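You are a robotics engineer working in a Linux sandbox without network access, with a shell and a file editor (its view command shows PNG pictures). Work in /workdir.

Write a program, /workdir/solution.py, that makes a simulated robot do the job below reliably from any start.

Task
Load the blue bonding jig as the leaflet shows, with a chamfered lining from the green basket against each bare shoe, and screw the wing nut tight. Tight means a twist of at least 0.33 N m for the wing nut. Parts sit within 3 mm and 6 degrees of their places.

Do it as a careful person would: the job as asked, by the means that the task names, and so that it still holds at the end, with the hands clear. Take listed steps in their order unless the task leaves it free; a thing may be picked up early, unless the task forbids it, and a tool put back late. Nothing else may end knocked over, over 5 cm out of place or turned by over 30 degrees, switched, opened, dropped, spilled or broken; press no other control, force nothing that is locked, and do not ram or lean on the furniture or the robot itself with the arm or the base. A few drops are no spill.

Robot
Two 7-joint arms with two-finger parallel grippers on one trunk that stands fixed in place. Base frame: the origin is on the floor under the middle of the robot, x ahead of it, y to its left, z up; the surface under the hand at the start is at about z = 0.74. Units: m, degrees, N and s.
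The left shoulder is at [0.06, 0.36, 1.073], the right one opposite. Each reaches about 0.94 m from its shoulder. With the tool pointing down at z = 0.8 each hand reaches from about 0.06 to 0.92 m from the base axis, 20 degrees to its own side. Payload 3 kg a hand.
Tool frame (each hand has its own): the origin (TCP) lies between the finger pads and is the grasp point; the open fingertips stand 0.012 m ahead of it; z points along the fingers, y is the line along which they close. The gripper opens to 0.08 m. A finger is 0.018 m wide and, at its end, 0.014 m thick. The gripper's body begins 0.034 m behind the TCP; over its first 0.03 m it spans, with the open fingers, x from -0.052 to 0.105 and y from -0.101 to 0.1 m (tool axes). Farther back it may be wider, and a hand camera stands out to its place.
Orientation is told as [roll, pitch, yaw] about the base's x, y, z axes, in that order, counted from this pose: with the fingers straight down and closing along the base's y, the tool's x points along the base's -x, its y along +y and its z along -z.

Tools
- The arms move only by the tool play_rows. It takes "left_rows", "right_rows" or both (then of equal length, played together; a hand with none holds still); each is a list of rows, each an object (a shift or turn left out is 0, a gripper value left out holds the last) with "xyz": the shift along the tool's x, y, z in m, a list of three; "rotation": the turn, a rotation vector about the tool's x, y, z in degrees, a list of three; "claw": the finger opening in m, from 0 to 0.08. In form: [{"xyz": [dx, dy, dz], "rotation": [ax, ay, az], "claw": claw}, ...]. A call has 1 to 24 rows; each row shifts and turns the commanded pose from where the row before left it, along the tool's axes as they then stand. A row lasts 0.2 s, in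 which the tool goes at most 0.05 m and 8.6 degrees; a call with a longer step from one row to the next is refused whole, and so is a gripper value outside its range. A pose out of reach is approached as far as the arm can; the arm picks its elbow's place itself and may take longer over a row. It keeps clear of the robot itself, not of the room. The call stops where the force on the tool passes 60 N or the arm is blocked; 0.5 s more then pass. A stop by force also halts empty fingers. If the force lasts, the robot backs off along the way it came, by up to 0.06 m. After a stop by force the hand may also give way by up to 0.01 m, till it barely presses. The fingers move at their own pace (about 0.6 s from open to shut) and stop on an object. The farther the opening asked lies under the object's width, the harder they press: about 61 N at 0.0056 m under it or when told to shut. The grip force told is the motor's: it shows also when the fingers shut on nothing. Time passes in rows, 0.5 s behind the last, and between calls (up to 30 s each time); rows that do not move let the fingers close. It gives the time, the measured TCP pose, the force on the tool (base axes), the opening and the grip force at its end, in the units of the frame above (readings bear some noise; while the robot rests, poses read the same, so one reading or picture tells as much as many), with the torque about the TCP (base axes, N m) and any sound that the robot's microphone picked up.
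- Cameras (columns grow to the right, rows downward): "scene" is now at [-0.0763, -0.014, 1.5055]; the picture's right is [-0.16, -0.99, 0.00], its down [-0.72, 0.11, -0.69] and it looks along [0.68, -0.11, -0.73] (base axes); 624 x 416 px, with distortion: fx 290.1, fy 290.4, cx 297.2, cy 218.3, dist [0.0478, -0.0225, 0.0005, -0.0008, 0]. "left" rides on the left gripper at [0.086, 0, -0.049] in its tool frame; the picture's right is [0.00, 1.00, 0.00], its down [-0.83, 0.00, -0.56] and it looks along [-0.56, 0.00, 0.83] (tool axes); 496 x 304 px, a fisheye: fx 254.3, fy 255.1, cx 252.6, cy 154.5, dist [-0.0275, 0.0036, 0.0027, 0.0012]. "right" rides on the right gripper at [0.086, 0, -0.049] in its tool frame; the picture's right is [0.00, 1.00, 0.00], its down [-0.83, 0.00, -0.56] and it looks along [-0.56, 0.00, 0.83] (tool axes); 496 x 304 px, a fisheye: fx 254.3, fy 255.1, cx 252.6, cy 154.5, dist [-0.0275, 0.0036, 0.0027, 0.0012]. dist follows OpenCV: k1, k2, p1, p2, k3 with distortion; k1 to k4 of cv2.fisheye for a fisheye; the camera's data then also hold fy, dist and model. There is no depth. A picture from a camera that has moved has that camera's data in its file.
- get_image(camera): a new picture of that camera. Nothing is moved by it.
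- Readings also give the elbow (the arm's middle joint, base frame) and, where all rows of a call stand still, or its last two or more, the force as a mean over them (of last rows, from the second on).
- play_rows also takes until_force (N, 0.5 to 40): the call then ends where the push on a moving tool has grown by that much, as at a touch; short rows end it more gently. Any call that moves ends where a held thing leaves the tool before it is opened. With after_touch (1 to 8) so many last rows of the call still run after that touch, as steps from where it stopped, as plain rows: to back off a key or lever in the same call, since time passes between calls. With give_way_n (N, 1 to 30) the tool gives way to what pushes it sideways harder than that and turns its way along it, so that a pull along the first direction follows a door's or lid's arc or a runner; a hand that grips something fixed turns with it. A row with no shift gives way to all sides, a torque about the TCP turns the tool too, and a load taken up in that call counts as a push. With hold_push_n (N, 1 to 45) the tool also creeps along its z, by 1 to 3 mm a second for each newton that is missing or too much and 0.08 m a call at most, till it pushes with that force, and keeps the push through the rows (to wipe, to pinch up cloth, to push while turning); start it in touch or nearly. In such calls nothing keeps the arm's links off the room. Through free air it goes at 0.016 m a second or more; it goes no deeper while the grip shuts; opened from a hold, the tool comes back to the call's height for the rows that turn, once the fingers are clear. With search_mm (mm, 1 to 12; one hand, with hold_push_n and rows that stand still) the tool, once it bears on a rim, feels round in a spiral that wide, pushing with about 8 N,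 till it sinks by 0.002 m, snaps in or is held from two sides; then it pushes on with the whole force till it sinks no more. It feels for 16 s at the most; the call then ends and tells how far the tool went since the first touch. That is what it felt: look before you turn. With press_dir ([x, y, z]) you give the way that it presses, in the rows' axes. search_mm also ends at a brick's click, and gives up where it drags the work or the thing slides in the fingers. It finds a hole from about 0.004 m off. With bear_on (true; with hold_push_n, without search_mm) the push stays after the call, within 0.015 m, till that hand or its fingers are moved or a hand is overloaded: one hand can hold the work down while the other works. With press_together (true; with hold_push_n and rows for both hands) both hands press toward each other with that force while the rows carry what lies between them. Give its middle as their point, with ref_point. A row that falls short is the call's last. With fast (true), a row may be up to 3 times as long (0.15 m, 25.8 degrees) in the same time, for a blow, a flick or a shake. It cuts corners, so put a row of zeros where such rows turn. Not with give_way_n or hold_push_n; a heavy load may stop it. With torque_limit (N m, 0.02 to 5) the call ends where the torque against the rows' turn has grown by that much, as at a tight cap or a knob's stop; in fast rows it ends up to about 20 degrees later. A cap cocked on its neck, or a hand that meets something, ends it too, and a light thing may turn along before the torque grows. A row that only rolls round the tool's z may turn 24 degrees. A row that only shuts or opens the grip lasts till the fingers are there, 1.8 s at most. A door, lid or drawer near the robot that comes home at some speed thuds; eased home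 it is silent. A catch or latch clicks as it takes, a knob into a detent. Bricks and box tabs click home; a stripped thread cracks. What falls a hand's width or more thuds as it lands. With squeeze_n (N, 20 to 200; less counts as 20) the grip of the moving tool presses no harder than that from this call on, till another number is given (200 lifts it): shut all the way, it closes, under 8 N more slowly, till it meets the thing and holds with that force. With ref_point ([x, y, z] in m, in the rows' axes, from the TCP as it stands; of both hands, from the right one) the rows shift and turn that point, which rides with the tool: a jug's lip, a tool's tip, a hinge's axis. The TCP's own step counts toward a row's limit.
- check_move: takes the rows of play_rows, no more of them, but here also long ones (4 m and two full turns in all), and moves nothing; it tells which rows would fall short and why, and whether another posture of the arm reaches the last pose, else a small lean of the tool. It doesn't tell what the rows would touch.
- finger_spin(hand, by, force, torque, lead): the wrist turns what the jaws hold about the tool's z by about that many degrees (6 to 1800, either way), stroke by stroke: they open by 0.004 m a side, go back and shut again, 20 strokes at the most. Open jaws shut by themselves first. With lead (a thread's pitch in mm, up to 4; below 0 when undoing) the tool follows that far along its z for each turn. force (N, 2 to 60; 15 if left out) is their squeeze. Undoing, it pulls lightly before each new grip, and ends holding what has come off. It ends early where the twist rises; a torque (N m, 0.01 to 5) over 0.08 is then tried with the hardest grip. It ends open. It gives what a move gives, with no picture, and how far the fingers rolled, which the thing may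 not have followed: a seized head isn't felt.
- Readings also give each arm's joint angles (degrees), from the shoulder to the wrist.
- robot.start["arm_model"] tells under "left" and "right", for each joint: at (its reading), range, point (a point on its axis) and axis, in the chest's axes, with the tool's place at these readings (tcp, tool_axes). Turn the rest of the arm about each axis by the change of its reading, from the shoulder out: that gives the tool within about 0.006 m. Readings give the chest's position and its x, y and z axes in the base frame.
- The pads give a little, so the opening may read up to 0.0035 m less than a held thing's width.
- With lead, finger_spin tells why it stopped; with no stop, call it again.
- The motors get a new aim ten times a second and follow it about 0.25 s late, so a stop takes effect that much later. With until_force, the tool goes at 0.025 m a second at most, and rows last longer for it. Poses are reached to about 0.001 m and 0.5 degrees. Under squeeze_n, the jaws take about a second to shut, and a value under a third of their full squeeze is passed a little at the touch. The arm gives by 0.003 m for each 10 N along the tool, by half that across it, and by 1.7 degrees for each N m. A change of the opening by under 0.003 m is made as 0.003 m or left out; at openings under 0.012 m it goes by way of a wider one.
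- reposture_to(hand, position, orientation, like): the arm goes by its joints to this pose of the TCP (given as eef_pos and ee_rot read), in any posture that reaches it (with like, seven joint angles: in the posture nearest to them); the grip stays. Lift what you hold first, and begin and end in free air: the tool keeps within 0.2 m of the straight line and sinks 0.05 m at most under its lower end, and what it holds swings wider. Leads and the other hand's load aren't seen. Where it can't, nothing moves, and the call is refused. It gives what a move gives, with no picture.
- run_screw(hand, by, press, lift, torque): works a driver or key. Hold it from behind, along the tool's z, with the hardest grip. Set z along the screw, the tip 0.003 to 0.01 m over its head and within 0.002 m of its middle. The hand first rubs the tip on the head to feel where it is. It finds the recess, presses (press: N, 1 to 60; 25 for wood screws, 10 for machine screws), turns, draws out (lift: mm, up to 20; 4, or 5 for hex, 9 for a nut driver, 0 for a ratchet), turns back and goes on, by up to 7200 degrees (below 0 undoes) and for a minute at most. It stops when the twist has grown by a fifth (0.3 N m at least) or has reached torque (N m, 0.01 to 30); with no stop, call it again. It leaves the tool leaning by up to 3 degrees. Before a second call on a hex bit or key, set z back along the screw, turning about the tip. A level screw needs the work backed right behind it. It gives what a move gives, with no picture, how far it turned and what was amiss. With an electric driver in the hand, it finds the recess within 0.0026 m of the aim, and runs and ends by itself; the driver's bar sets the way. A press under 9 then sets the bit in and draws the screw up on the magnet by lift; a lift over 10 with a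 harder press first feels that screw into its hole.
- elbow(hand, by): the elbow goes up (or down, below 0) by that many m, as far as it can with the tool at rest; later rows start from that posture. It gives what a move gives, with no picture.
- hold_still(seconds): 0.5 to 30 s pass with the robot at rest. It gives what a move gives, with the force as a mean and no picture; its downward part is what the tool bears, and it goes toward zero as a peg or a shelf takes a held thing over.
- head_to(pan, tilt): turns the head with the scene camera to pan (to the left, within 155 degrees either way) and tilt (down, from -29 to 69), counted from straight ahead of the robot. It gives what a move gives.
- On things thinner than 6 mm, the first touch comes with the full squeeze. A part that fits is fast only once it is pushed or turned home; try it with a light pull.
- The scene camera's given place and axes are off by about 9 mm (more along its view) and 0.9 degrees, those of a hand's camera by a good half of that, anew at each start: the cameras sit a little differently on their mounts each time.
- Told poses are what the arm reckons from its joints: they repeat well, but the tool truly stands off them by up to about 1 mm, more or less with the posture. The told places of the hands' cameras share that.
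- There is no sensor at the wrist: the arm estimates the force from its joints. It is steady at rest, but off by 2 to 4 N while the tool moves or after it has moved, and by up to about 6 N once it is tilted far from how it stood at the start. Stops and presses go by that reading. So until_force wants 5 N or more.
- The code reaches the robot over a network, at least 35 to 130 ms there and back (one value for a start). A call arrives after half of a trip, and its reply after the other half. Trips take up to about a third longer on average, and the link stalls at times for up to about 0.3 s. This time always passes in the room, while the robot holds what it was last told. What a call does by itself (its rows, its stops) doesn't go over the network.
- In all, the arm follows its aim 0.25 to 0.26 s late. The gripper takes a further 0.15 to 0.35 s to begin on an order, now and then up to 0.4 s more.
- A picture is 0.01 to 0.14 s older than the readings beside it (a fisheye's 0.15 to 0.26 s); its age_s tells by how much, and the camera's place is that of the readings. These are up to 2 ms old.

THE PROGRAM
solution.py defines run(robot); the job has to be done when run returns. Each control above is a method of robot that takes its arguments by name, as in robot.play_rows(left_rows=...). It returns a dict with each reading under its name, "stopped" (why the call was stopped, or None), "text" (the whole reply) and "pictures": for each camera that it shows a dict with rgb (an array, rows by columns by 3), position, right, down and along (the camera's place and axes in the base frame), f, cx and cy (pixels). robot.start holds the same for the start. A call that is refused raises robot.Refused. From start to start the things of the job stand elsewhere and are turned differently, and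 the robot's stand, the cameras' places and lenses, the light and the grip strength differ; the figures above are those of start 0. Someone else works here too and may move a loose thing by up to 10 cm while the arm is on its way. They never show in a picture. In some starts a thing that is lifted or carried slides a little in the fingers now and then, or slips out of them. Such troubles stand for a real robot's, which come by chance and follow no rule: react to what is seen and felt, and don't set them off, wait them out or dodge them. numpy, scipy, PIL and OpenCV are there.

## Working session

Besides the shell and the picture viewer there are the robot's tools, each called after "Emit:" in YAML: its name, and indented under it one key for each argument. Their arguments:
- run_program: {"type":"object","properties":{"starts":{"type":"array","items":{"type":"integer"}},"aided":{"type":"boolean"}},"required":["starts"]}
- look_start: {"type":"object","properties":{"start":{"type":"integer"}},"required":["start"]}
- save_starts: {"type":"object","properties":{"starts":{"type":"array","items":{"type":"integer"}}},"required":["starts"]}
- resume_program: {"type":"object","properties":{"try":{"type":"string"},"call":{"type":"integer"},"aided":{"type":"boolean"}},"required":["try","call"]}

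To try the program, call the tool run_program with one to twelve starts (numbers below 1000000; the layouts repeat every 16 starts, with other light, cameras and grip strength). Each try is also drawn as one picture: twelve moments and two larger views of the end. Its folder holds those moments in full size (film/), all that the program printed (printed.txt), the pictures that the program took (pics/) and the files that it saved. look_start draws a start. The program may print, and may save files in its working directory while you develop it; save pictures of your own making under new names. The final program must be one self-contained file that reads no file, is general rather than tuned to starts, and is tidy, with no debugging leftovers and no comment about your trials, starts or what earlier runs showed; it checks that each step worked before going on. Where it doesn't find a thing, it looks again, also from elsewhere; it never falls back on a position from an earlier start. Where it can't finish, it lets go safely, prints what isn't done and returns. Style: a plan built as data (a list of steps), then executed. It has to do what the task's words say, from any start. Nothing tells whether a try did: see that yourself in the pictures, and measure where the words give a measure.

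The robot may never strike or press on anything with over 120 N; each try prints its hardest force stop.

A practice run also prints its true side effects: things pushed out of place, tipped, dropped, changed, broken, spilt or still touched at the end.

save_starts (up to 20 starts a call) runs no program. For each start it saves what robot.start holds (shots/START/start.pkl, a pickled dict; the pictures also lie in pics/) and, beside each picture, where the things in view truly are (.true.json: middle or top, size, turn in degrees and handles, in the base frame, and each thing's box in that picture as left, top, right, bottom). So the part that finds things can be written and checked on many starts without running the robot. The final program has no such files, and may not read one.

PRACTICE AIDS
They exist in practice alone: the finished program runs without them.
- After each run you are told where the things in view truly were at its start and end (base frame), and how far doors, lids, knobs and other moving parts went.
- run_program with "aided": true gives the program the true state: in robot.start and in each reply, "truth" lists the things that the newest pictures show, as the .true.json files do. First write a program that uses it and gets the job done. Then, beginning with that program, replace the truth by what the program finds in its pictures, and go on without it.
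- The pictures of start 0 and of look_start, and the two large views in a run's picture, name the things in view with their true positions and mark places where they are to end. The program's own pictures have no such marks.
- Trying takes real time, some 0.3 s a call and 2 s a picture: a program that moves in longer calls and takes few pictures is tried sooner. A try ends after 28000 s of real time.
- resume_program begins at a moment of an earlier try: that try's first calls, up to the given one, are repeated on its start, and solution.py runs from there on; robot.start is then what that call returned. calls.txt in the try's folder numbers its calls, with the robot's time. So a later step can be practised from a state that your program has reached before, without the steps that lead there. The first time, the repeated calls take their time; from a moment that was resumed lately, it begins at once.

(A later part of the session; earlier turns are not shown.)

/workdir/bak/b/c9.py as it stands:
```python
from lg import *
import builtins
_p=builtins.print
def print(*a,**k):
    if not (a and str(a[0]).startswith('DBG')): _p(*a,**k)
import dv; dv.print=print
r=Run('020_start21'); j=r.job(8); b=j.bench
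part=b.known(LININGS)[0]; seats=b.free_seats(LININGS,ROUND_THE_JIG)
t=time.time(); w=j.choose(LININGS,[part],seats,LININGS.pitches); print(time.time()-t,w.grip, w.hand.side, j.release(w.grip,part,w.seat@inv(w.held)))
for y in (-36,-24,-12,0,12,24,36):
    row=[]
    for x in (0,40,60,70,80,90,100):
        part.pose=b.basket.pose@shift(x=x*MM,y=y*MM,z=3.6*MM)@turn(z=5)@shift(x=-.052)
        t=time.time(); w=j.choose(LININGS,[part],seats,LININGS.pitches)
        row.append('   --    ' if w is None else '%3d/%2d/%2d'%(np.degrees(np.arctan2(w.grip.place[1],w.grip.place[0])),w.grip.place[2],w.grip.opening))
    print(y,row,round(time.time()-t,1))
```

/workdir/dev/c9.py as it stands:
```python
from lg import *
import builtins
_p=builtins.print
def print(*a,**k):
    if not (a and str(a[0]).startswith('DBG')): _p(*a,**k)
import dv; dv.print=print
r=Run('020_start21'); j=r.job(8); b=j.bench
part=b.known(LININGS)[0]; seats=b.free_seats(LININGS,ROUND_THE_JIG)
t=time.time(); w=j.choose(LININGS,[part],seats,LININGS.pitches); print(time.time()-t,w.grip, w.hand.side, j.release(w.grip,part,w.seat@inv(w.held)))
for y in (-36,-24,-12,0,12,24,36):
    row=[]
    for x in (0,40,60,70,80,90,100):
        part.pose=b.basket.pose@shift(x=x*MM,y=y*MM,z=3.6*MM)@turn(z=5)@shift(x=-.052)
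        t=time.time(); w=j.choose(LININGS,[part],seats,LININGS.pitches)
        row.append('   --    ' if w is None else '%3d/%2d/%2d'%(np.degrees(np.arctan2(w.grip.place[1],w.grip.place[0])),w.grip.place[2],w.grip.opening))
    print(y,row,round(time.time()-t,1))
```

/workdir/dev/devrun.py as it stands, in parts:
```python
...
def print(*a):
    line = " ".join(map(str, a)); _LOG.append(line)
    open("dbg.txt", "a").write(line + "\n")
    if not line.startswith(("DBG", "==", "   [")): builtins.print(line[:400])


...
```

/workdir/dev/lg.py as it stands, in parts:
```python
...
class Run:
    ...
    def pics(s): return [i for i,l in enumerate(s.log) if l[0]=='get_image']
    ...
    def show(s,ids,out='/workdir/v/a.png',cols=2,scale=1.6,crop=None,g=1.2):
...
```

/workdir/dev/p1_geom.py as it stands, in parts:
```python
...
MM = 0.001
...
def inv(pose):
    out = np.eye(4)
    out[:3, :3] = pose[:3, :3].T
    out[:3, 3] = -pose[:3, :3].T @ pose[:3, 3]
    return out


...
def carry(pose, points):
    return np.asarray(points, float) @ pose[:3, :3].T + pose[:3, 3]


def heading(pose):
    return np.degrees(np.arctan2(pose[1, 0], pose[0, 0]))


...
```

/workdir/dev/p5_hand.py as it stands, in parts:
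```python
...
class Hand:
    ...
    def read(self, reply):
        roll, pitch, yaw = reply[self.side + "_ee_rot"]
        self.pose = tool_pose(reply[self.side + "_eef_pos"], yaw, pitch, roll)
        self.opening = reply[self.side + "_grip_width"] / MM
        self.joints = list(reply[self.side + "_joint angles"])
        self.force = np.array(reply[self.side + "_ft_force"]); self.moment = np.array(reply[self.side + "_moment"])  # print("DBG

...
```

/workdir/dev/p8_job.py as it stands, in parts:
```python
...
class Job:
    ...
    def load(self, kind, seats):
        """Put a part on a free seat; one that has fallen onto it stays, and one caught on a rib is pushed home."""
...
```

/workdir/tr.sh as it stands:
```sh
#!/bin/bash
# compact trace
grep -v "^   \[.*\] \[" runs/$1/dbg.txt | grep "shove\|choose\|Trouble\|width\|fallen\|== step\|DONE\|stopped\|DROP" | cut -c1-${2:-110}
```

Emit:
run_program:
  starts: [75,67]

```text
start 75: the program ran to its end; ended at 363 s after 140 calls; force stops 0; side effects: none; picture: runs/049_start75/film.png
truly, at the start (base frame, m): clamp ring middle [0.775, -0.111, 0.738], turned 28.0 degrees; spreader cone middle [0.656, 0.119, 0.744], turned -133.0 degrees; chamfered lining middle [0.382, 0.129, 0.744], turned 30.0 degrees; bare clutch shoe middle [0.594, -0.13, 0.741], turned 67.0 degrees; chamfered lining middle [0.42, 0.17, 0.744], turned 37.0 degrees; bare clutch shoe middle [0.667, -0.199, 0.741], turned 37.0 degrees; chamfered lining middle [0.471, 0.194, 0.744], turned 44.0 degrees; bare clutch shoe middle [0.689, -0.339, 0.741], turned -129.0 degrees; thick washer middle [0.444, -0.034, 0.745], turned 160.0 degrees; wing nut middle [0.664, -0.065, 0.742], turned 30.0 degrees; green basket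 middle [0.425, 0.167, 0.769], turned 36.0 degrees; washer rest middle [0.444, -0.034, 0.737], turned -20.0 degrees; red-taped bundle middle [0.793, -0.265, 0.741], turned 117.0 degrees; leaflet middle [0.858, 0.169, 0.864], turned -50.0 degrees; brown mailer left inner wall middle [0.823, -0.369, 0.732], turned to 0.0 degrees (shut 90.0, open 0.0)
truly, at the end (base frame, m): clamp ring middle [0.775, -0.111, 0.738], turned 28.0 degrees; spreader cone middle [0.668, 0.146, 0.744], turned -133.0 degrees; chamfered lining middle [0.433, 0.078, 0.744], turned 32.0 degrees; bare clutch shoe middle [0.599, -0.159, 0.741], turned 67.0 degrees; chamfered lining middle [0.513, 0.211, 0.741], turned -104.0 degrees; bare clutch shoe middle [0.667, -0.199, 0.741], turned 37.0 degrees; chamfered lining middle [0.519, 0.157, 0.744], turned 47.0 degrees; bare clutch shoe middle [0.689, -0.339, 0.741], turned -129.0 degrees; thick washer middle [0.417, -0.038, 0.745], turned 160.0 degrees; wing nut middle [0.61, -0.107, 0.742], turned 28.0 degrees; green basket middle [0.474, 0.128, 0.769], turned 38.0 degrees; washer rest middle [0.418, -0.038, 0.737], turned -20.0 degrees
truly, parts that move: brown mailer left inner wall turns from 90 (shut) to 0 (open) degrees: 0 at the start, 0 to 0 on the way, 0 at the end; door lever turns from 0 (shut) to 40 (open) degrees: -0 at the start, -0 to -0 on the way, -0 at the end; door turns from 0 (shut) to 100 (open) degrees: 0 at the start, 0 to 0 on the way, 0 at the end; brown mailer left wall top turns from 90 (shut) to 0 (open) degrees: 0 at the start, 0 to 0 on the way, 0 at the end
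DRAG shoe True moved [  4.6 -29.3  -0.1] lean 0 basket [0. 0. 0.] rest [0. 0. 0.] in basket [ -52.7 -364.7]
DRAG wing nut True moved [-52.2 -42.2  -0. ] lean 0 basket [0. 0. 0.] rest [0. 0. 0.] in basket [ -12.3 -330.4]
DRAG spreader cone True moved [12.5 29.4  0. ] lean 0 basket [0. 0. 0.] rest [0. 0. 0.] in basket [ 183.5 -159.6]
DRAG washer True moved [-27.9  -3.1  -0.8] lean 1 basket [0. 0. 0.] rest [24.4 12.3  0.5] in basket [-127.  -159.6]
dropped 90.00018937870917 [83.3 42.2 10.2]
DRAG lining True moved [ 30.9 -67.6   3.1] lean 0 basket [ 14.9 -23.9  -1.4] rest [0. 0. 0.] in basket [53.2 -5.4]
DRAG lining True moved [-64.6 -74.3  -0. ] lean 0 basket [ 14.  -25.   -0.9] rest [0. 0. 0.] in basket [-56.2  -5.1]
DRAG lining True moved [87.4 48.6 -0. ] lean 0 basket [-10.1 -12.3   4.3] rest [0. 0. 0.] in basket [53.2 -5.5]
can take

start 67: the program ran to its end; ended at 255 s after 96 calls; force stops 0; side effects: none; picture: runs/049_start67/film.png
truly, at the start (base frame, m): clamp ring middle [0.567, -0.208, 0.748], turned 20.0 degrees; spreader cone middle [0.651, 0.012, 0.754], turned 90.0 degrees; chamfered lining middle [0.494, 0.207, 0.754], turned -22.0 degrees; bare clutch shoe middle [0.37, -0.127, 0.751], turned -116.0 degrees; chamfered lining middle [0.549, 0.201, 0.754], turned -15.0 degrees; bare clutch shoe middle [0.424, -0.226, 0.751], turned -96.0 degrees; chamfered lining middle [0.599, 0.176, 0.754], turned -8.0 degrees; bare clutch shoe middle [0.33, -0.221, 0.751], turned -162.0 degrees; thick washer middle [0.341, 0.021, 0.755], turned 89.0 degrees; wing nut middle [0.695, -0.064, 0.752], turned 39.0 degrees; green basket middle [0.549, 0.196, 0.779], turned -16.0 degrees; leaflet middle [0.851, 0.004, 0.873], turned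 -87.0 degrees; red-taped bundle middle [0.496, -0.36, 0.751], turned 79.0 degrees
truly, at the end (base frame, m): clamp ring middle [0.567, -0.208, 0.748], turned 20.0 degrees; spreader cone middle [0.68, 0.013, 0.754], turned 90.0 degrees; chamfered lining middle [0.494, 0.207, 0.754], turned -22.0 degrees; bare clutch shoe middle [0.344, -0.142, 0.751], turned -116.0 degrees; chamfered lining middle [0.581, 0.179, 0.75], turned 123.0 degrees; bare clutch shoe middle [0.424, -0.226, 0.751], turned -96.0 degrees; chamfered lining middle [0.617, 0.172, 0.75], turned 89.0 degrees; bare clutch shoe middle [0.33, -0.221, 0.751], turned -162.0 degrees; thick washer middle [0.318, 0.021, 0.747], turned 88.0 degrees; wing nut middle [0.669, -0.147, 0.749], turned -101.0 degrees; green basket middle [0.549, 0.196, 0.779], turned -16.0 degrees; washer rest middle [0.341, 0.021, 0.747], turned -91.0 degrees; leaflet middle [0.851, 0.004, 0.873], turned -87.0 degrees; red-taped bundle middle [0.496, -0.36, 0.751], turned 79.0 degrees
truly, parts that move: brown mailer front wall turns from 90 (shut) to 0 (open) degrees: 0 at the start, 0 to 0 on the way, 0 at the end; brown mailer right front ear turns from 90 (shut) to 0 (open) degrees: -0 at the start, -0 to -0 on the way, -0 at the end; brown mailer left front ear turns from 90 (shut) to 0 (open) degrees: -0 at the start, -0 to -0 on the way, -0 at the end; brown mailer right outer wall turns from 90 (shut) to 0 (open) degrees: 0 at the start, 0 to 0 on the way, 0 at the end; brown mailer left outer wall turns from 90 (shut) to 0 (open) degrees: 0 at the start, 0 to 0 on the way, 0 at the end; brown mailer left inner wall turns from 90 (shut) to 0 (open) degrees: 0 at the start, 0 to 0 on the way, 0 at the end; brown mailer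 left wall top turns from 90 (shut) to 0 (open) degrees: 0 at the start, 0 to 0 on the way, 0 at the end
DRAG shoe True moved [-25.8 -14.1  -0. ] lean 0 basket [0. 0. 0.] rest [0. 0. 0.] in basket [ 90.3 387.4]
DRAG wing nut True moved [126.3  41.   -0. ] lean 0 basket [0. 0. 0.] rest [0. 0. 0.] in basket [-325.   127.6]
DRAG spreader cone True moved [29.3  1.8  0. ] lean 0 basket [0. 0. 0.] rest [0. 0. 0.] in basket [-180.6  135.5]
DRAG washer True moved [-23.2   1.1  -8.6] lean 21 basket [0. 0. 0.] rest [ 1.1  2.4 -1. ] in basket [165.8 241. ]
Traceback (most recent call last):
  File "solution.py", line 2249, in run
    known = b.known(LININGS); job.search(); p, = [p for p in b.known(LININGS) if p not in known]
                                            ^^
ValueError: too many values to unpack (expected 1)
```

```bash
cd /workdir; ./tr.sh 048_start75 120 | sed -n '/step 2/,/step 8/p' | head -40; echo; ./tr.sh 046_start73 150 | sed -n '/step 8/,/step 9/p'; grep -A3 "shove wing" runs/049_start*/dbg.txt | cut -c1-220
```

```text
== step 2 put the first shoe on its pins call 19 cpu 17
DBG choose right [30.3  0.  10.5] 80.0 lean 0 0 0 0
DBG width 76.39999999999999
   [29] stopped: stopped in row 4 (right hand): the held thing left the tool; the commanded pose is now the measured one
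Trouble: the right arm was held up: stopped in row 4 (right hand): the held thing left the tool; the commanded pose is n
DBG fallen 1.75 [ 594. -183.  748.] 90; 1.75 [ 594. -183.  748.] 90; 1.00 [ 594. -184.  744.] 91;
DBG choose right [30.3  0.  10.5] 80.0 lean 0 0 0 0
DBG width 76.39999999999999
== step 3 put the second shoe on its pins call 56 cpu 24
DBG choose right [30.3  0.  10.5] 80.0 lean 0 0 0 0
DBG width 76.39999999999999
== step 4 put the third shoe on its pins call 76 cpu 26
DBG choose right [24.5  0.   8.2] 80.0 lean 90 30 15 45
DBG width 76.39999999999999
DBG fallen 1.57 [ 613. -181.  742.] 1; 1.57 [ 613. -181.  742.] 1; 1.29 [ 534. -145.  745.] 87;
DBG choose right [30.3  0.  10.5] 80.0 lean 0 0 0 0
DBG width 76.39999999999999
== step 5 lay the clamp ring round the shoes call 115 cpu 34
DBG choose right [ 0.  57.6  4.5] 24 lean 0 0 0 0
DBG width 6.0
== step 6 stand the first lining between a shoe and the ring call 133 cpu 40
DBG choose right [51.7   0.   11.63] 22 lean 0 0 6 6
DBG width 3.7
== step 7 stand the second lining between a shoe and the ring call 156 cpu 50
DBG choose right [51.7   0.   11.63] 22 lean 0 0 15 6
DBG width 3.7
   [166] stopped: stopped in row 5 (right hand): the held thing left the tool; the commanded pose is now the measured on
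Trouble: the right arm was held up: stopped in row 5 (right hand): the held thing left the tool; the commanded pose is n
DBG fallen 1.87 [388.  70. 741.] 90; 1.85 [388.  71. 741.] 90; 1.82 [388.  70. 741.] 90;
DBG choose right [51.7   0.   11.63] 22 lean 0 0 15 6
DBG width 3.7
== step 8 stand the third lining between a shoe and the ring call 200 cpu 76

== step 8 stand the third lining between a shoe and the ring call 150 cpu 46
DBG choose right [51.7   0.   12.25] 22 lean 0 0 22 12
DBG width 4.0
   [162] stopped: stopped in row 10 (right hand): the held thing left the tool; the commanded pose is now the measured one
Trouble: the right arm was held up: stopped in row 10 (right hand): the held thing left the tool; the commanded pose is now the measured one.
DBG fallen 1.81 [ 606. -165.  747.] 91; 1.80 [ 606. -165.  747.] 91; 1.80 [ 606. -165.  747.] 89;
DBG shove right [-25.98  15.     0.  ] [ 629.96 -181.1   763.83 -146.43   80.07  -33.73] (122.65963787118756, array([-19.53,  15.3 ,   0.  ]))
Trouble: no hand can bring the lining to its seat.
DBG fallen 1.86 [ 605. -164.  747.] 90; 1.86 [ 605. -164.  747.] 90; 1.83 [ 605. -164.  747.] 91;
DBG shove right [-25.98  15.     0.  ] [ 628.86 -180.08  763.83 -146.43   80.07  -33.73] (122.65963787118756, array([-19.53,  15.3 ,   0.  ]))
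Trouble: no hand can bring the lining to its seat.
DBG fallen 1.84 [ 604. -163.  748.] 90; 1.84 [ 604. -163.  748.] 90; 1.83 [ 605. -163.  748.] 90;
DBG shove left [-15.   -25.98   0.  ] [ 624.27 -124.23  769.05  124.72  119.06   37.54] (-92.65963787118758, array([19.53, 15.3 ,  0.  ]))
Trouble: the left camera does not make out the jig.
Trouble: the left camera does not make out the jig.
Trouble: the left camera does not make out the jig.
DBG fallen 1.81 [ 605. -163.  747.] 90; 1.81 [ 605. -163.  747.] 90; 1.80 [ 605. -163.  747.] 90;
DBG shove right [-25.98  15.     0.  ] [ 628.58 -179.47  763.83 -146.43   80.07  -33.73] (122.65963787118756, array([-19.53,  15.3 ,   0.  ]))
Trouble: no hand can bring the lining to its seat.
DBG fallen 1.83 [ 605. -163.  746.] 90; 1.83 [ 605. -163.  746.] 90; 1.81 [ 605. -163.  746.] 90;
DBG shove left [-15.   -25.98   0.  ] [ 624.95 -124.74  769.05  124.72  119.06   37.54] (-92.65963787118758, array([19.53, 15.3 ,  0.  ]))
Trouble: no hand can bring the lining to its seat.
DBG fallen 1.80 [ 605. -163.  746.] 93; 1.79 [ 605. -163.  746.] 89; 1.77 [ 605. -163.  746.] 91;
DBG shove right [-25.98 -15.     0.  ] [ 640.48 -139.12  769.48 -144.1    78.13  -35.35] (123.06860159161074, array([-22.46,  15.4 ,   0.  ]))
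Trouble: no hand can bring the lining to its seat.
DBG fallen 1.81 [ 586. -176.  747.] 91; 1.77 [ 586. -176.  747.] 89; 1.75 [ 585. -176.  746.] 89;
DBG choose right [45.77  0.    8.45] 68 lean 90 90 23 22
DBG width 57.8
DBG fallen 1.80 [ 528. -556.  744.] 89; 1.80 [ 528. -556.  744.] 91; 1.37 [ 532. -560.  745.] 90;
DBG choose right [45.12  0.    7.48] 68 lean 90 15 45 30
DBG width 58.0
DBG fallen 1.90 [ 524. -562.  748.] 0; 1.90 [ 524. -562.  748.] 0; 1.89 [ 524. -562.  748.] 0;
DBG choose right [51.7  0.  11. ] 22 lean 0 0 0 0
DBG width 3.8
   [398] stopped: stopped in row 8 (right hand): the force on the tool passed its limit at 60 N (the readings are from after the stop); the commanded 
== step 9 put the spreader cone on the stud call 402 cpu 207
runs/049_start67/dbg.txt:DBG shove wing nut right True [ 26.2 -14.7   0. ] [688.3 -64.3 776.1 -46.6 173.9   0. ] (29.999999999999996, array([-0., -0.,  0.]))
runs/049_start67/dbg.txt-DBG shoved [ 26.7 -14.3 -11.8] [-1.3  1.3  7.2]
runs/049_start67/dbg.txt-   [41] picture
runs/049_start67/dbg.txt-   [43] picture
--
runs/049_start75/dbg.txt:DBG shove wing nut right True [ 18.7 -23.5   0. ] [663.4 -69.5 768.  -68.9 166.3   0. ] (45.00000000000001, array([ 0., -0.,  0.]))
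runs/049_start75/dbg.txt-DBG shoved [ 16.8 -20.6 -24.7] [-7.9  5.3  7.2]
runs/049_start75/dbg.txt-   [37] picture
runs/049_start75/dbg.txt-   [39] picture
```

```bash
cd /workdir; sed -n '/step 8/,/step 9/p' runs/046_start73/dbg.txt | grep -v "picture" | cut -c1-230 | sed -n '8,20p;60,200p'; cd dev; python - <<'E'
exec(open('cs.py').read())
r=Run('046_start73'); b=r.job(8).bench
print(carry(inv(b.basket.pose),(0.605,-0.164,0.747))/MM, heading(b.basket.pose), b.table)
for i in list(range(174,183))+list(range(394,402)):
    n,kw,rep=r.log[i]
    print(i,n,{k:v for k,v in kw.items() if 'rows' not in k},len(kw.get('right_rows',[])),rep.get('right_eef_pos'),rep.get('right_ee_rot'),rep.get('right_ft_force'),rep.get('right_grip_width'),(rep.get('stopped') or '')[:50])
P=r.pics(); r.show([p for p in P if p>170][:2]+[p for p in P if p>394][:2])
E
```

```text
Trouble: the right arm was held up: stopped in row 10 (right hand): the held thing left the tool; the commanded pose is now the measured one.
DBG survey [ 0.54 -0.18  0.74] [('spreader cone', 1.48), ('washer', 2.09), ('wing nut', 1.53)]
DBG fallen 1.81 [ 606. -165.  747.] 91; 1.80 [ 606. -165.  747.] 91; 1.80 [ 606. -165.  747.] 89;
DBG shove right [-25.98  15.     0.  ] [ 629.96 -181.1   763.83 -146.43   80.07  -33.73] (122.65963787118756, array([-19.53,  15.3 ,   0.  ]))
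Trouble: no hand can bring the lining to its seat.
DBG survey [ 0.54 -0.18  0.74] [('spreader cone', 1.48), ('washer', 2.09), ('wing nut', 1.53)]
DBG fallen 1.86 [ 605. -164.  747.] 90; 1.86 [ 605. -164.  747.] 90; 1.83 [ 605. -164.  747.] 91;
DBG shove right [-25.98  15.     0.  ] [ 628.86 -180.08  763.83 -146.43   80.07  -33.73] (122.65963787118756, array([-19.53,  15.3 ,   0.  ]))
Trouble: no hand can bring the lining to its seat.
DBG survey [ 0.54 -0.18  0.74] [('spreader cone', 1.48), ('washer', 2.09), ('wing nut', 1.53)]
DBG fallen 1.84 [ 604. -163.  748.] 90; 1.84 [ 604. -163.  748.] 90; 1.83 [ 605. -163.  748.] 90;
DBG shove left [-15.   -25.98   0.  ] [ 624.27 -124.23  769.05  124.72  119.06   37.54] (-92.65963787118758, array([19.53, 15.3 ,  0.  ]))
Trouble: the left camera does not make out the jig.
DBG held 0.95 307 [-0.72 -0.02  0.83 -0.04  0.27 -0.15]
DBG held 0.96 308 [-1.06 -0.09  1.1   0.03 -0.02 -0.13]
DBG survey [ 0.54 -0.18  0.74] [('spreader cone', 1.48), ('washer', 2.09), ('wing nut', 1.53)]
DBG fallen 1.80 [ 528. -556.  744.] 89; 1.80 [ 528. -556.  744.] 91; 1.37 [ 532. -560.  745.] 90;
DBG choose right [45.12  0.    7.48] 68 lean 90 15 45 30
DBG again lining 1.78 [ 0.01 -0.02 -0.29  0.56  0.    0.  ]
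DBG close 0.82 342 [ 0.01 -0.12 -0.19  0.34  0.    0.  ]
DBG grasp off [-0.09 -0.17  0.56  0.15 -0.4  -0.15] 0.0
DBG width 58.0
DBG held 0.86 307 [-0.91 -0.04 -0.07  0.31  0.6  -0.24]
DBG held 0.83 308 [-1.25 -0.    0.28  0.37 -0.81 -0.09]
DBG survey [ 0.54 -0.18  0.74] [('spreader cone', 1.48), ('washer', 2.09), ('wing nut', 1.53)]
DBG fallen 1.90 [ 524. -562.  748.] 0; 1.90 [ 524. -562.  748.] 0; 1.89 [ 524. -562.  748.] 0;
DBG choose right [51.7  0.  11. ] 22 lean 0 0 0 0
DBG again lining 1.95 [ 0.4   0.17 -0.05 -0.   -0.   -0.05]
DBG close 0.85 361 [-0.32 -0.15 -0.28 -0.    0.   -0.01]
DBG grasp off [ 0.38  0.09  0.29 -0.    0.1   0.45] 0.0
DBG width 3.8
DBG held 0.89 218 [ 0.13 -0.09 -0.02  0.3   0.63 -0.23]
DBG held 0.88 216 [-0.58 -0.07  0.74  0.57  0.97 -0.07]
DBG line up [ 0.55 -0.15 -0.74 -0.06  0.01  0.03] [ 0.64  0.76 -0.    0.    0.63 -0.58]
   [398] stopped: stopped in row 8 (right hand): the force on the tool passed its limit at 60 N (the readings are from after the stop); the commanded pose is now the measured one
   [398] ['stops so far: 1, the hardest at 60 N']
DBG lowered 10.3625 10.136410947769624 [ 2.   1.8 -0.6]
   [399] ['stops so far: 1, the hardest at 60 N']
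   [400] ['stops so far: 1, the hardest at 60 N']
   [401] ['stops so far: 1, the hardest at 60 N']
DBG seated lining 0.89 [ 0.33  0.74  1.21 -0.3   0.74 -0.82] 0.7528093095242028 1.1435344065104578
== step 9 put the spreader cone on the stud call 402 cpu 207
[63.93  8.86  8.6 ] 6.268906817786453 0.7384189492585692
174 play_rows {} 14 [0.6305, -0.1809, 0.7884] [-20.0, 15.3, 120.1] [0.6, 1.1, 0.8] 0.0 
175 play_rows {'until_force': 8.0} 15 [0.63, -0.182, 0.7641] [-20.0, 15.4, 120.1] [2.2, 2.0, -0.1] 0.0 
176 play_rows {'until_force': 8.0} 9 [0.6039, -0.1668, 0.764] [-20.0, 15.4, 120.1] [2.8, 1.9, 0.7] 0.0 
177 play_rows {} 7 [0.6041, -0.1677, 0.8187] [-20.0, 15.3, 120.0] [2.1, 2.6, -1.4] 0.0 
178 play_rows {} 1 [0.6041, -0.1675, 0.8186] [-20.0, 15.3, 120.0] [2.0, 2.6, -1.3] 0.0 
179 play_rows {} 1 [0.6041, -0.1675, 0.8186] [-20.0, 15.3, 120.0] [2.1, 2.6, -1.3] 0.0141 
180 play_rows {} 4 [0.6036, -0.1671, 0.848] [-20.0, 15.3, 120.0] [0.9, -0.1, 0.4] 0.0141 
181 play_rows {} 17 [0.5479, -0.1755, 0.936] [0.0, 22.0, 20.7] [-0.1, 2.5, -0.7] 0.08 
182 get_image {'camera': 'right'} 0 None None None None 
394 play_rows {} 6 [0.5266, -0.559, 0.7825] [0.0, 0.1, 145.2] [0.9, 1.4, -0.5] 0.0038 
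395 play_rows {} 17 [0.5585, -0.4318, 0.8037] [0.3, 0.0, 35.1] [1.2, -0.7, 0.5] 0.0038 
396 get_image {'camera': 'right'} 0 None None None None 
397 play_rows {} 2 [0.5595, -0.4318, 0.7965] [0.0, -0.4, 34.1] [1.5, 1.0, 1.8] 0.0038 
398 play_rows {'until_force': 12.0} 8 [0.5596, -0.4323, 0.7842] [0.1, -0.4, 34.1] [2.0, 1.8, -0.6] 0.0038 stopped in row 8 (right hand): the force on the to
399 play_rows {} 1 [0.5596, -0.4324, 0.7843] [0.0, -0.4, 34.1] [2.2, 1.5, -0.5] 0.0139 
400 play_rows {} 5 [0.5596, -0.4328, 0.7991] [0.0, -0.4, 34.1] [1.6, 1.9, -1.7] 0.0139 
401 play_rows {} 3 [0.5594, -0.4327, 0.8397] [0.1, -0.3, 34.1] [2.2, 0.3, -1.5] 0.0796 
```

View /workdir/v/a.png

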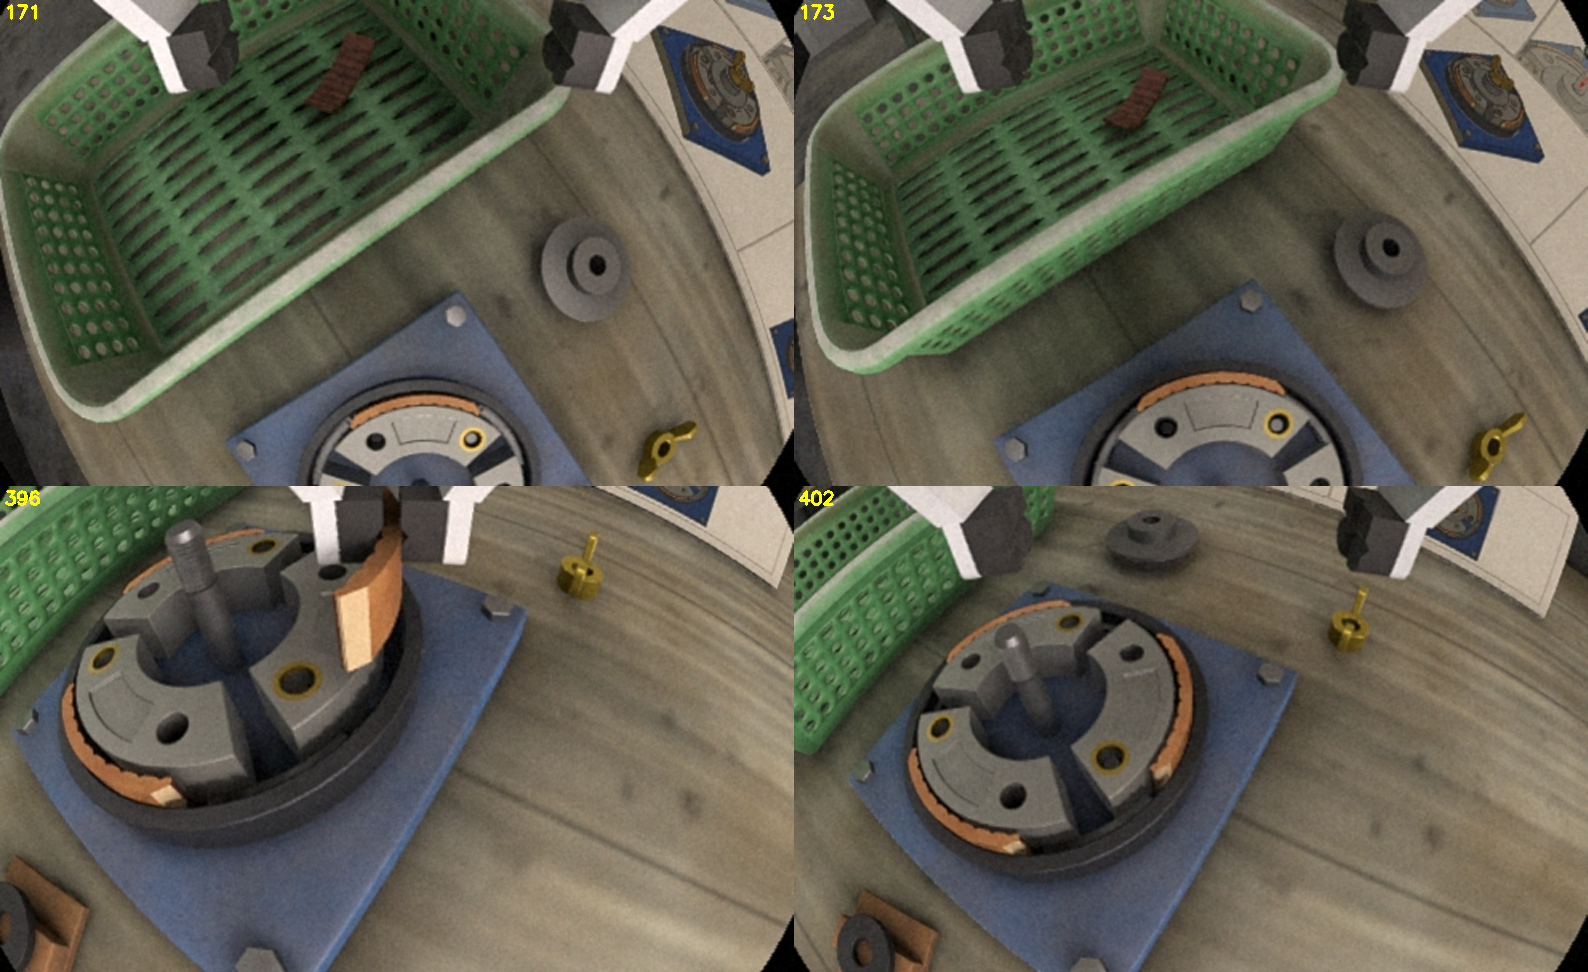

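```bash
cd /workdir; grep -h -o "the hardest at [0-9]* N" -r runs/*/dbg.txt | sort | uniq -c; grep -l "the hardest at" runs/*/dbg.txt | tr '\n' ' '; cd dev; python - <<'E'
exec(open('cs.py').read())
import re
for f in sorted(glob.glob('/workdir/runs/*/dbg.txt')):
    L=open(f).read().splitlines(); step=-1; armed=False; out=[]
    for l in L:
        if l.startswith('== step'): step=int(l.split()[2])
        if step in (6,7,8) and ('DROP' in l or ('Trouble' in l and ('left the tool' in l or 'slipped' in l))): armed='drop' if 'DROP' in l else 'slip'
        m=re.match(r'DBG fallen ([\d.]+) \[(.*?)\] (\d+)',l)
        if m and armed and float(m[1])>1.2: out.append((armed,np.array(m[2].split(),float)*MM,int(m[3]))); armed=False
    if out:
        try: s=pickle.load(open(f.replace('dbg.txt','log.pkl'),'rb'))['states']; B=s[6][1]['basket'][1]
        except Exception as e: continue
        print(f.split('/')[-2],*(f"{a} {(carry(inv(B),p)/MM).round()} {l};" for a,p,l in out))
E
```

```text
    242 the hardest at 60 N
runs/039_start57/dbg.txt runs/046_start73/dbg.txt 029_start2 slip [ 55. -39.  11.] 0; slip [  58. -203.   42.] 23; slip [  35. -318.    9.] 1;
029_start32 slip [  1. -14.  14.] 4; slip [ -39. -234.   26.] 2; slip [-102.  -29.   13.] 1;
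029_start38 slip [ -8. -41.  14.] 0; slip [-143. -245.    5.] 90; slip [ -46. -368.    7.] 90;
029_start5 slip [  11. -125.   42.] 3;
030_start39 slip [-11.  16.  18.] 21;
032_start39 slip [ 22. -27.  13.] 0; slip [-22.   5.  10.] 90; slip [  -9. -344.    6.] 89;
032_start41 slip [-14.   1.  13.] 0; slip [-17. -20.  10.] 91; slip [ -51. -347.    6.] 91;
032_start43 slip [ 8. -3.  7.] 91; slip [ -32. -293.    6.] 91; slip [ -18. -374.    5.] 90;
032_start46 slip [72. -2.  7.] 91;
033_start46 slip [35. 33.  9.] 90;
043_start64 slip [-7.  5. 13.] 1;
046_start73 slip [65.  8.  9.] 91;
048_start75 slip [-92. -57.   9.] 90;
```

```bash
cd /workdir/dev; sed -n '/--- pushing/,/def approach/p' p8_job.py; sed -n '/def stays_home/,/def ways_home/p' p7_bench.py; ../tr.sh 029_start32 2>/dev/null | tail -5; cd ..; ./tr.sh 029_start32 130 | sed -n '/step 8/,/step 9/p' | head -20
```

```text
    # ------------------------------------------------------------ pushing

    def shove(self, thing, pushes):
        """Give a thing the easiest of the pushes, with the shut fingers; returns whether a hand could."""
        bench, boxes, clouds, options = self.bench, hand_boxes(0), self.bench.clouds(without=thing), []
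        for (cost, behind, push), yaw, pitch, roll in itertools.product(
                pushes, range(0, 360, 15), (0, 15, 30), (0, 10, -10, 20, -20, 23, -23)):
            start = tool_pose(behind, yaw, pitch, roll) @ shift(z=-FINGERTIP * MM)
            start = shift(z=behind[2] - lowest(start, boxes)) @ start
            cost += 0.1 * (pitch + abs(roll))
            options += [(cost + hand.strain(start) + 3 * (hand is not self.active), (hand, start, push))
                        for hand in self.hands]

        def from_on_top(start):
            return lowest(start, boxes) > thing.cloud[:, 2].max()

        def effort(option):
            hand, start, push = option
            poses = [raised(shift(*share * push) @ start, by)
                     for share in (0, 0.5, 1) for by in (-4 * from_on_top(start), 25)]
            if any(np.isinf(hand.strain(pose, 8) + bench.table_cost(pose, boxes))
                   or np.isinf(crowding(pose, boxes, clouds)) for pose in poses):
                return np.inf
            tried = sum(np.linalg.norm(start[:3, 3] - earlier) < 5 * MM for earlier in self.shoves)
            return crowding(start, boxes, [*clouds, (thing.cloud, 1.0)]) + 30 * tried

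        if option := cheapest(options, effort)[1]:
            hand, start, push = option
            print("DBG shove", thing.kind.name, hand.side, from_on_top(start), push / MM, as_six(start), yaw_and_tilt(start))
            self.shoves.append(start[:3, 3])
            self.use(hand)
            self.travel(hand, raised(start, 25), opening=0)
            if hand.lower(25) < 1:
                stroke = hand.path(hand.aim, shift(*push) @ hand.aim, 2 * CREEP)
                if from_on_top(start):
                    hand.play([hand.aim] * 9 + stroke, hold_push_n=LIGHT_TOUCH, press_dir=(-start[2, :3]).tolist())
                    hand.aim = hand.pose
                else:
                    hand.play(stroke, until_force=TOUCH)
                print("DBG shoved", (hand.pose - start)[:3, 3] / MM, hand.force)
                thing.pose = shift(*0.8 * push) @ thing.pose
            hand.move(raised(hand.aim, HOVER), stride=NEAR_STRIDE)
            hand.grip(OPEN)
        return option is not None

    def make_room(self, part, seats):
        """Push the basket away from a part that no hand can take, or else the part to where one can."""
        bench = self.bench
        bench.lose(part)
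        if self.shove(bench.basket, bench.ways_aside(part)):
            bench.loose = [other for other in bench.loose if not bench.in_basket(other.middle, RIM_OUTSIDE)]
            self.find_basket()
        else:
            self.shove(bench.astray, bench.ways_out(part, lambda pushed: self.way_for([pushed], seats)))

    # ------------------------------------------------------------ taking and putting

    def approach(self, kind, seats):
    def stays_home(self, shape, pose, push):
        """Whether the basket or the washer's rest would still be close to its place if it went along with a push."""
        return np.linalg.norm(pose[:3, 3] + push - self.homes.setdefault(shape, pose[:3, 3])) < LEEWAY * MM

    def ways_out(self, part, can_take):
        """Pushes that give a part more room: each a cost, a place behind or over it for a fingertip, and a shift."""
        others, cloud, middle = cKDTree(self.solids()), part.cloud, part.middle
        inland = self.basket.pose if self.in_basket(middle) else self.jig
        bearers = [(shape, pose) for shape, pose in (self.basket.body, (REST, self.rest)) if pose is inland
                   or (pose is not None and np.linalg.norm(middle - pose[:3, 3]) < 0.04)]
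        for angle in heading(inland) + np.arange(0, 360, 30):
            push = turn(z=angle)[:3, 0] * SHOVE * MM
            room = [others.query(cloud + 2 * MM * UP + share * push)[0].min() / MM for share in np.linspace(0, 2, 9)]
            free = np.minimum.accumulate(room) > min(room[0], 3) - 1
            if not free[4]:
                continue
            needed = next((count for count in (1, 2)
                           if free[4 * count] and can_take(replace(part, pose=shift(*count * push) @ part.pose))), 3)
            cost = 20 * needed + 0.4 * max(45 - room[4], 0) + 250 * np.linalg.norm((middle + push - inland[:3, 3])[:2])
            ahead, aside, _ = carry(turn(z=-angle), cloud - middle).T / MM
            behind = middle + (ahead[abs(aside) < 14].min() - 17) / SHOVE * push
            for share in (0.35, 0.75):
                yield cost + 8 * share, (*behind[:2], cloud[:, 2].min() + share * np.ptp(cloud[:, 2])), 1.2 * push
            if all(self.stays_home(*bearer, push) for bearer in bearers):
                for share in (0, 0.6):
                    over = cloud[np.hypot(ahead - share * ahead.max(), aside).argmin()]
                    yield cost + 15 + 8 * share, (*over[:2], cloud[:, 2].max() + 2 * MM), push

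    def ways_aside(self, part):
        """The push that takes the basket a little away from a part beside it, if it meets nothing."""
        basket, others = self.basket.pose, self.solids(without=self.basket)
        side = basket @ turn(z=np.copysign(90, carry(inv(basket), part.middle)[1]))
        push = -1.4 * SHOVE * MM * side[:3, 0]
        beside = self.in_basket(part.middle, np.add(RIM_OUTSIDE, 0.11)) and not self.in_basket(part.middle)
        room = cKDTree(others[~self.in_basket(others)]).query(carry(basket, BASKET_WALLS) + push)[0].min()
        if beside and room > 0.015 and self.stays_home(BASKET, basket, push):
            yield 0.0, carry(side, (RIM_OUTSIDE[1] + 17 * MM, 0, (BASKET_HEIGHT - 12) * MM)), push

    def ways_home(self, lining):
== step 8 stand the third lining between a shoe and the ring call 237 cpu 164
DBG choose 6.1 right [51.7   0.   12.25] 22 lean 0 0 18 12
DBG width 3.8
DBG DROP lining at [-23.62 230.45  92.52]
Trouble: the lining slipped from the fingers.
DBG fallen 2.06 [450.  18. 752.] 1; 2.06 [450.  18. 752.] 0; 2.06 [450.  18. 752.] 0;
Trouble: no hand can bring the lining to its seat.
DBG fallen 2.04 [449.  18. 752.] 1; 2.02 [449.  18. 752.] 1; 0.00 [567. -47. 751.] 2;
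DBG choose 11.4 right [ 50.57 -10.75  15.13] 10 lean 1 0 19 6
DBG width 3.8
DBG fallen 2.06 [ 758. -205.  748.] 0; 2.06 [ 758. -205.  748.] 0; 2.05 [ 758. -205.  748.] 0;
DBG choose 3.3 right [50.57 10.75 11.  ] 22 lean 0 0 0 0
DBG width 3.8
== step 9 put the spreader cone on the stud call 313 cpu 413
```

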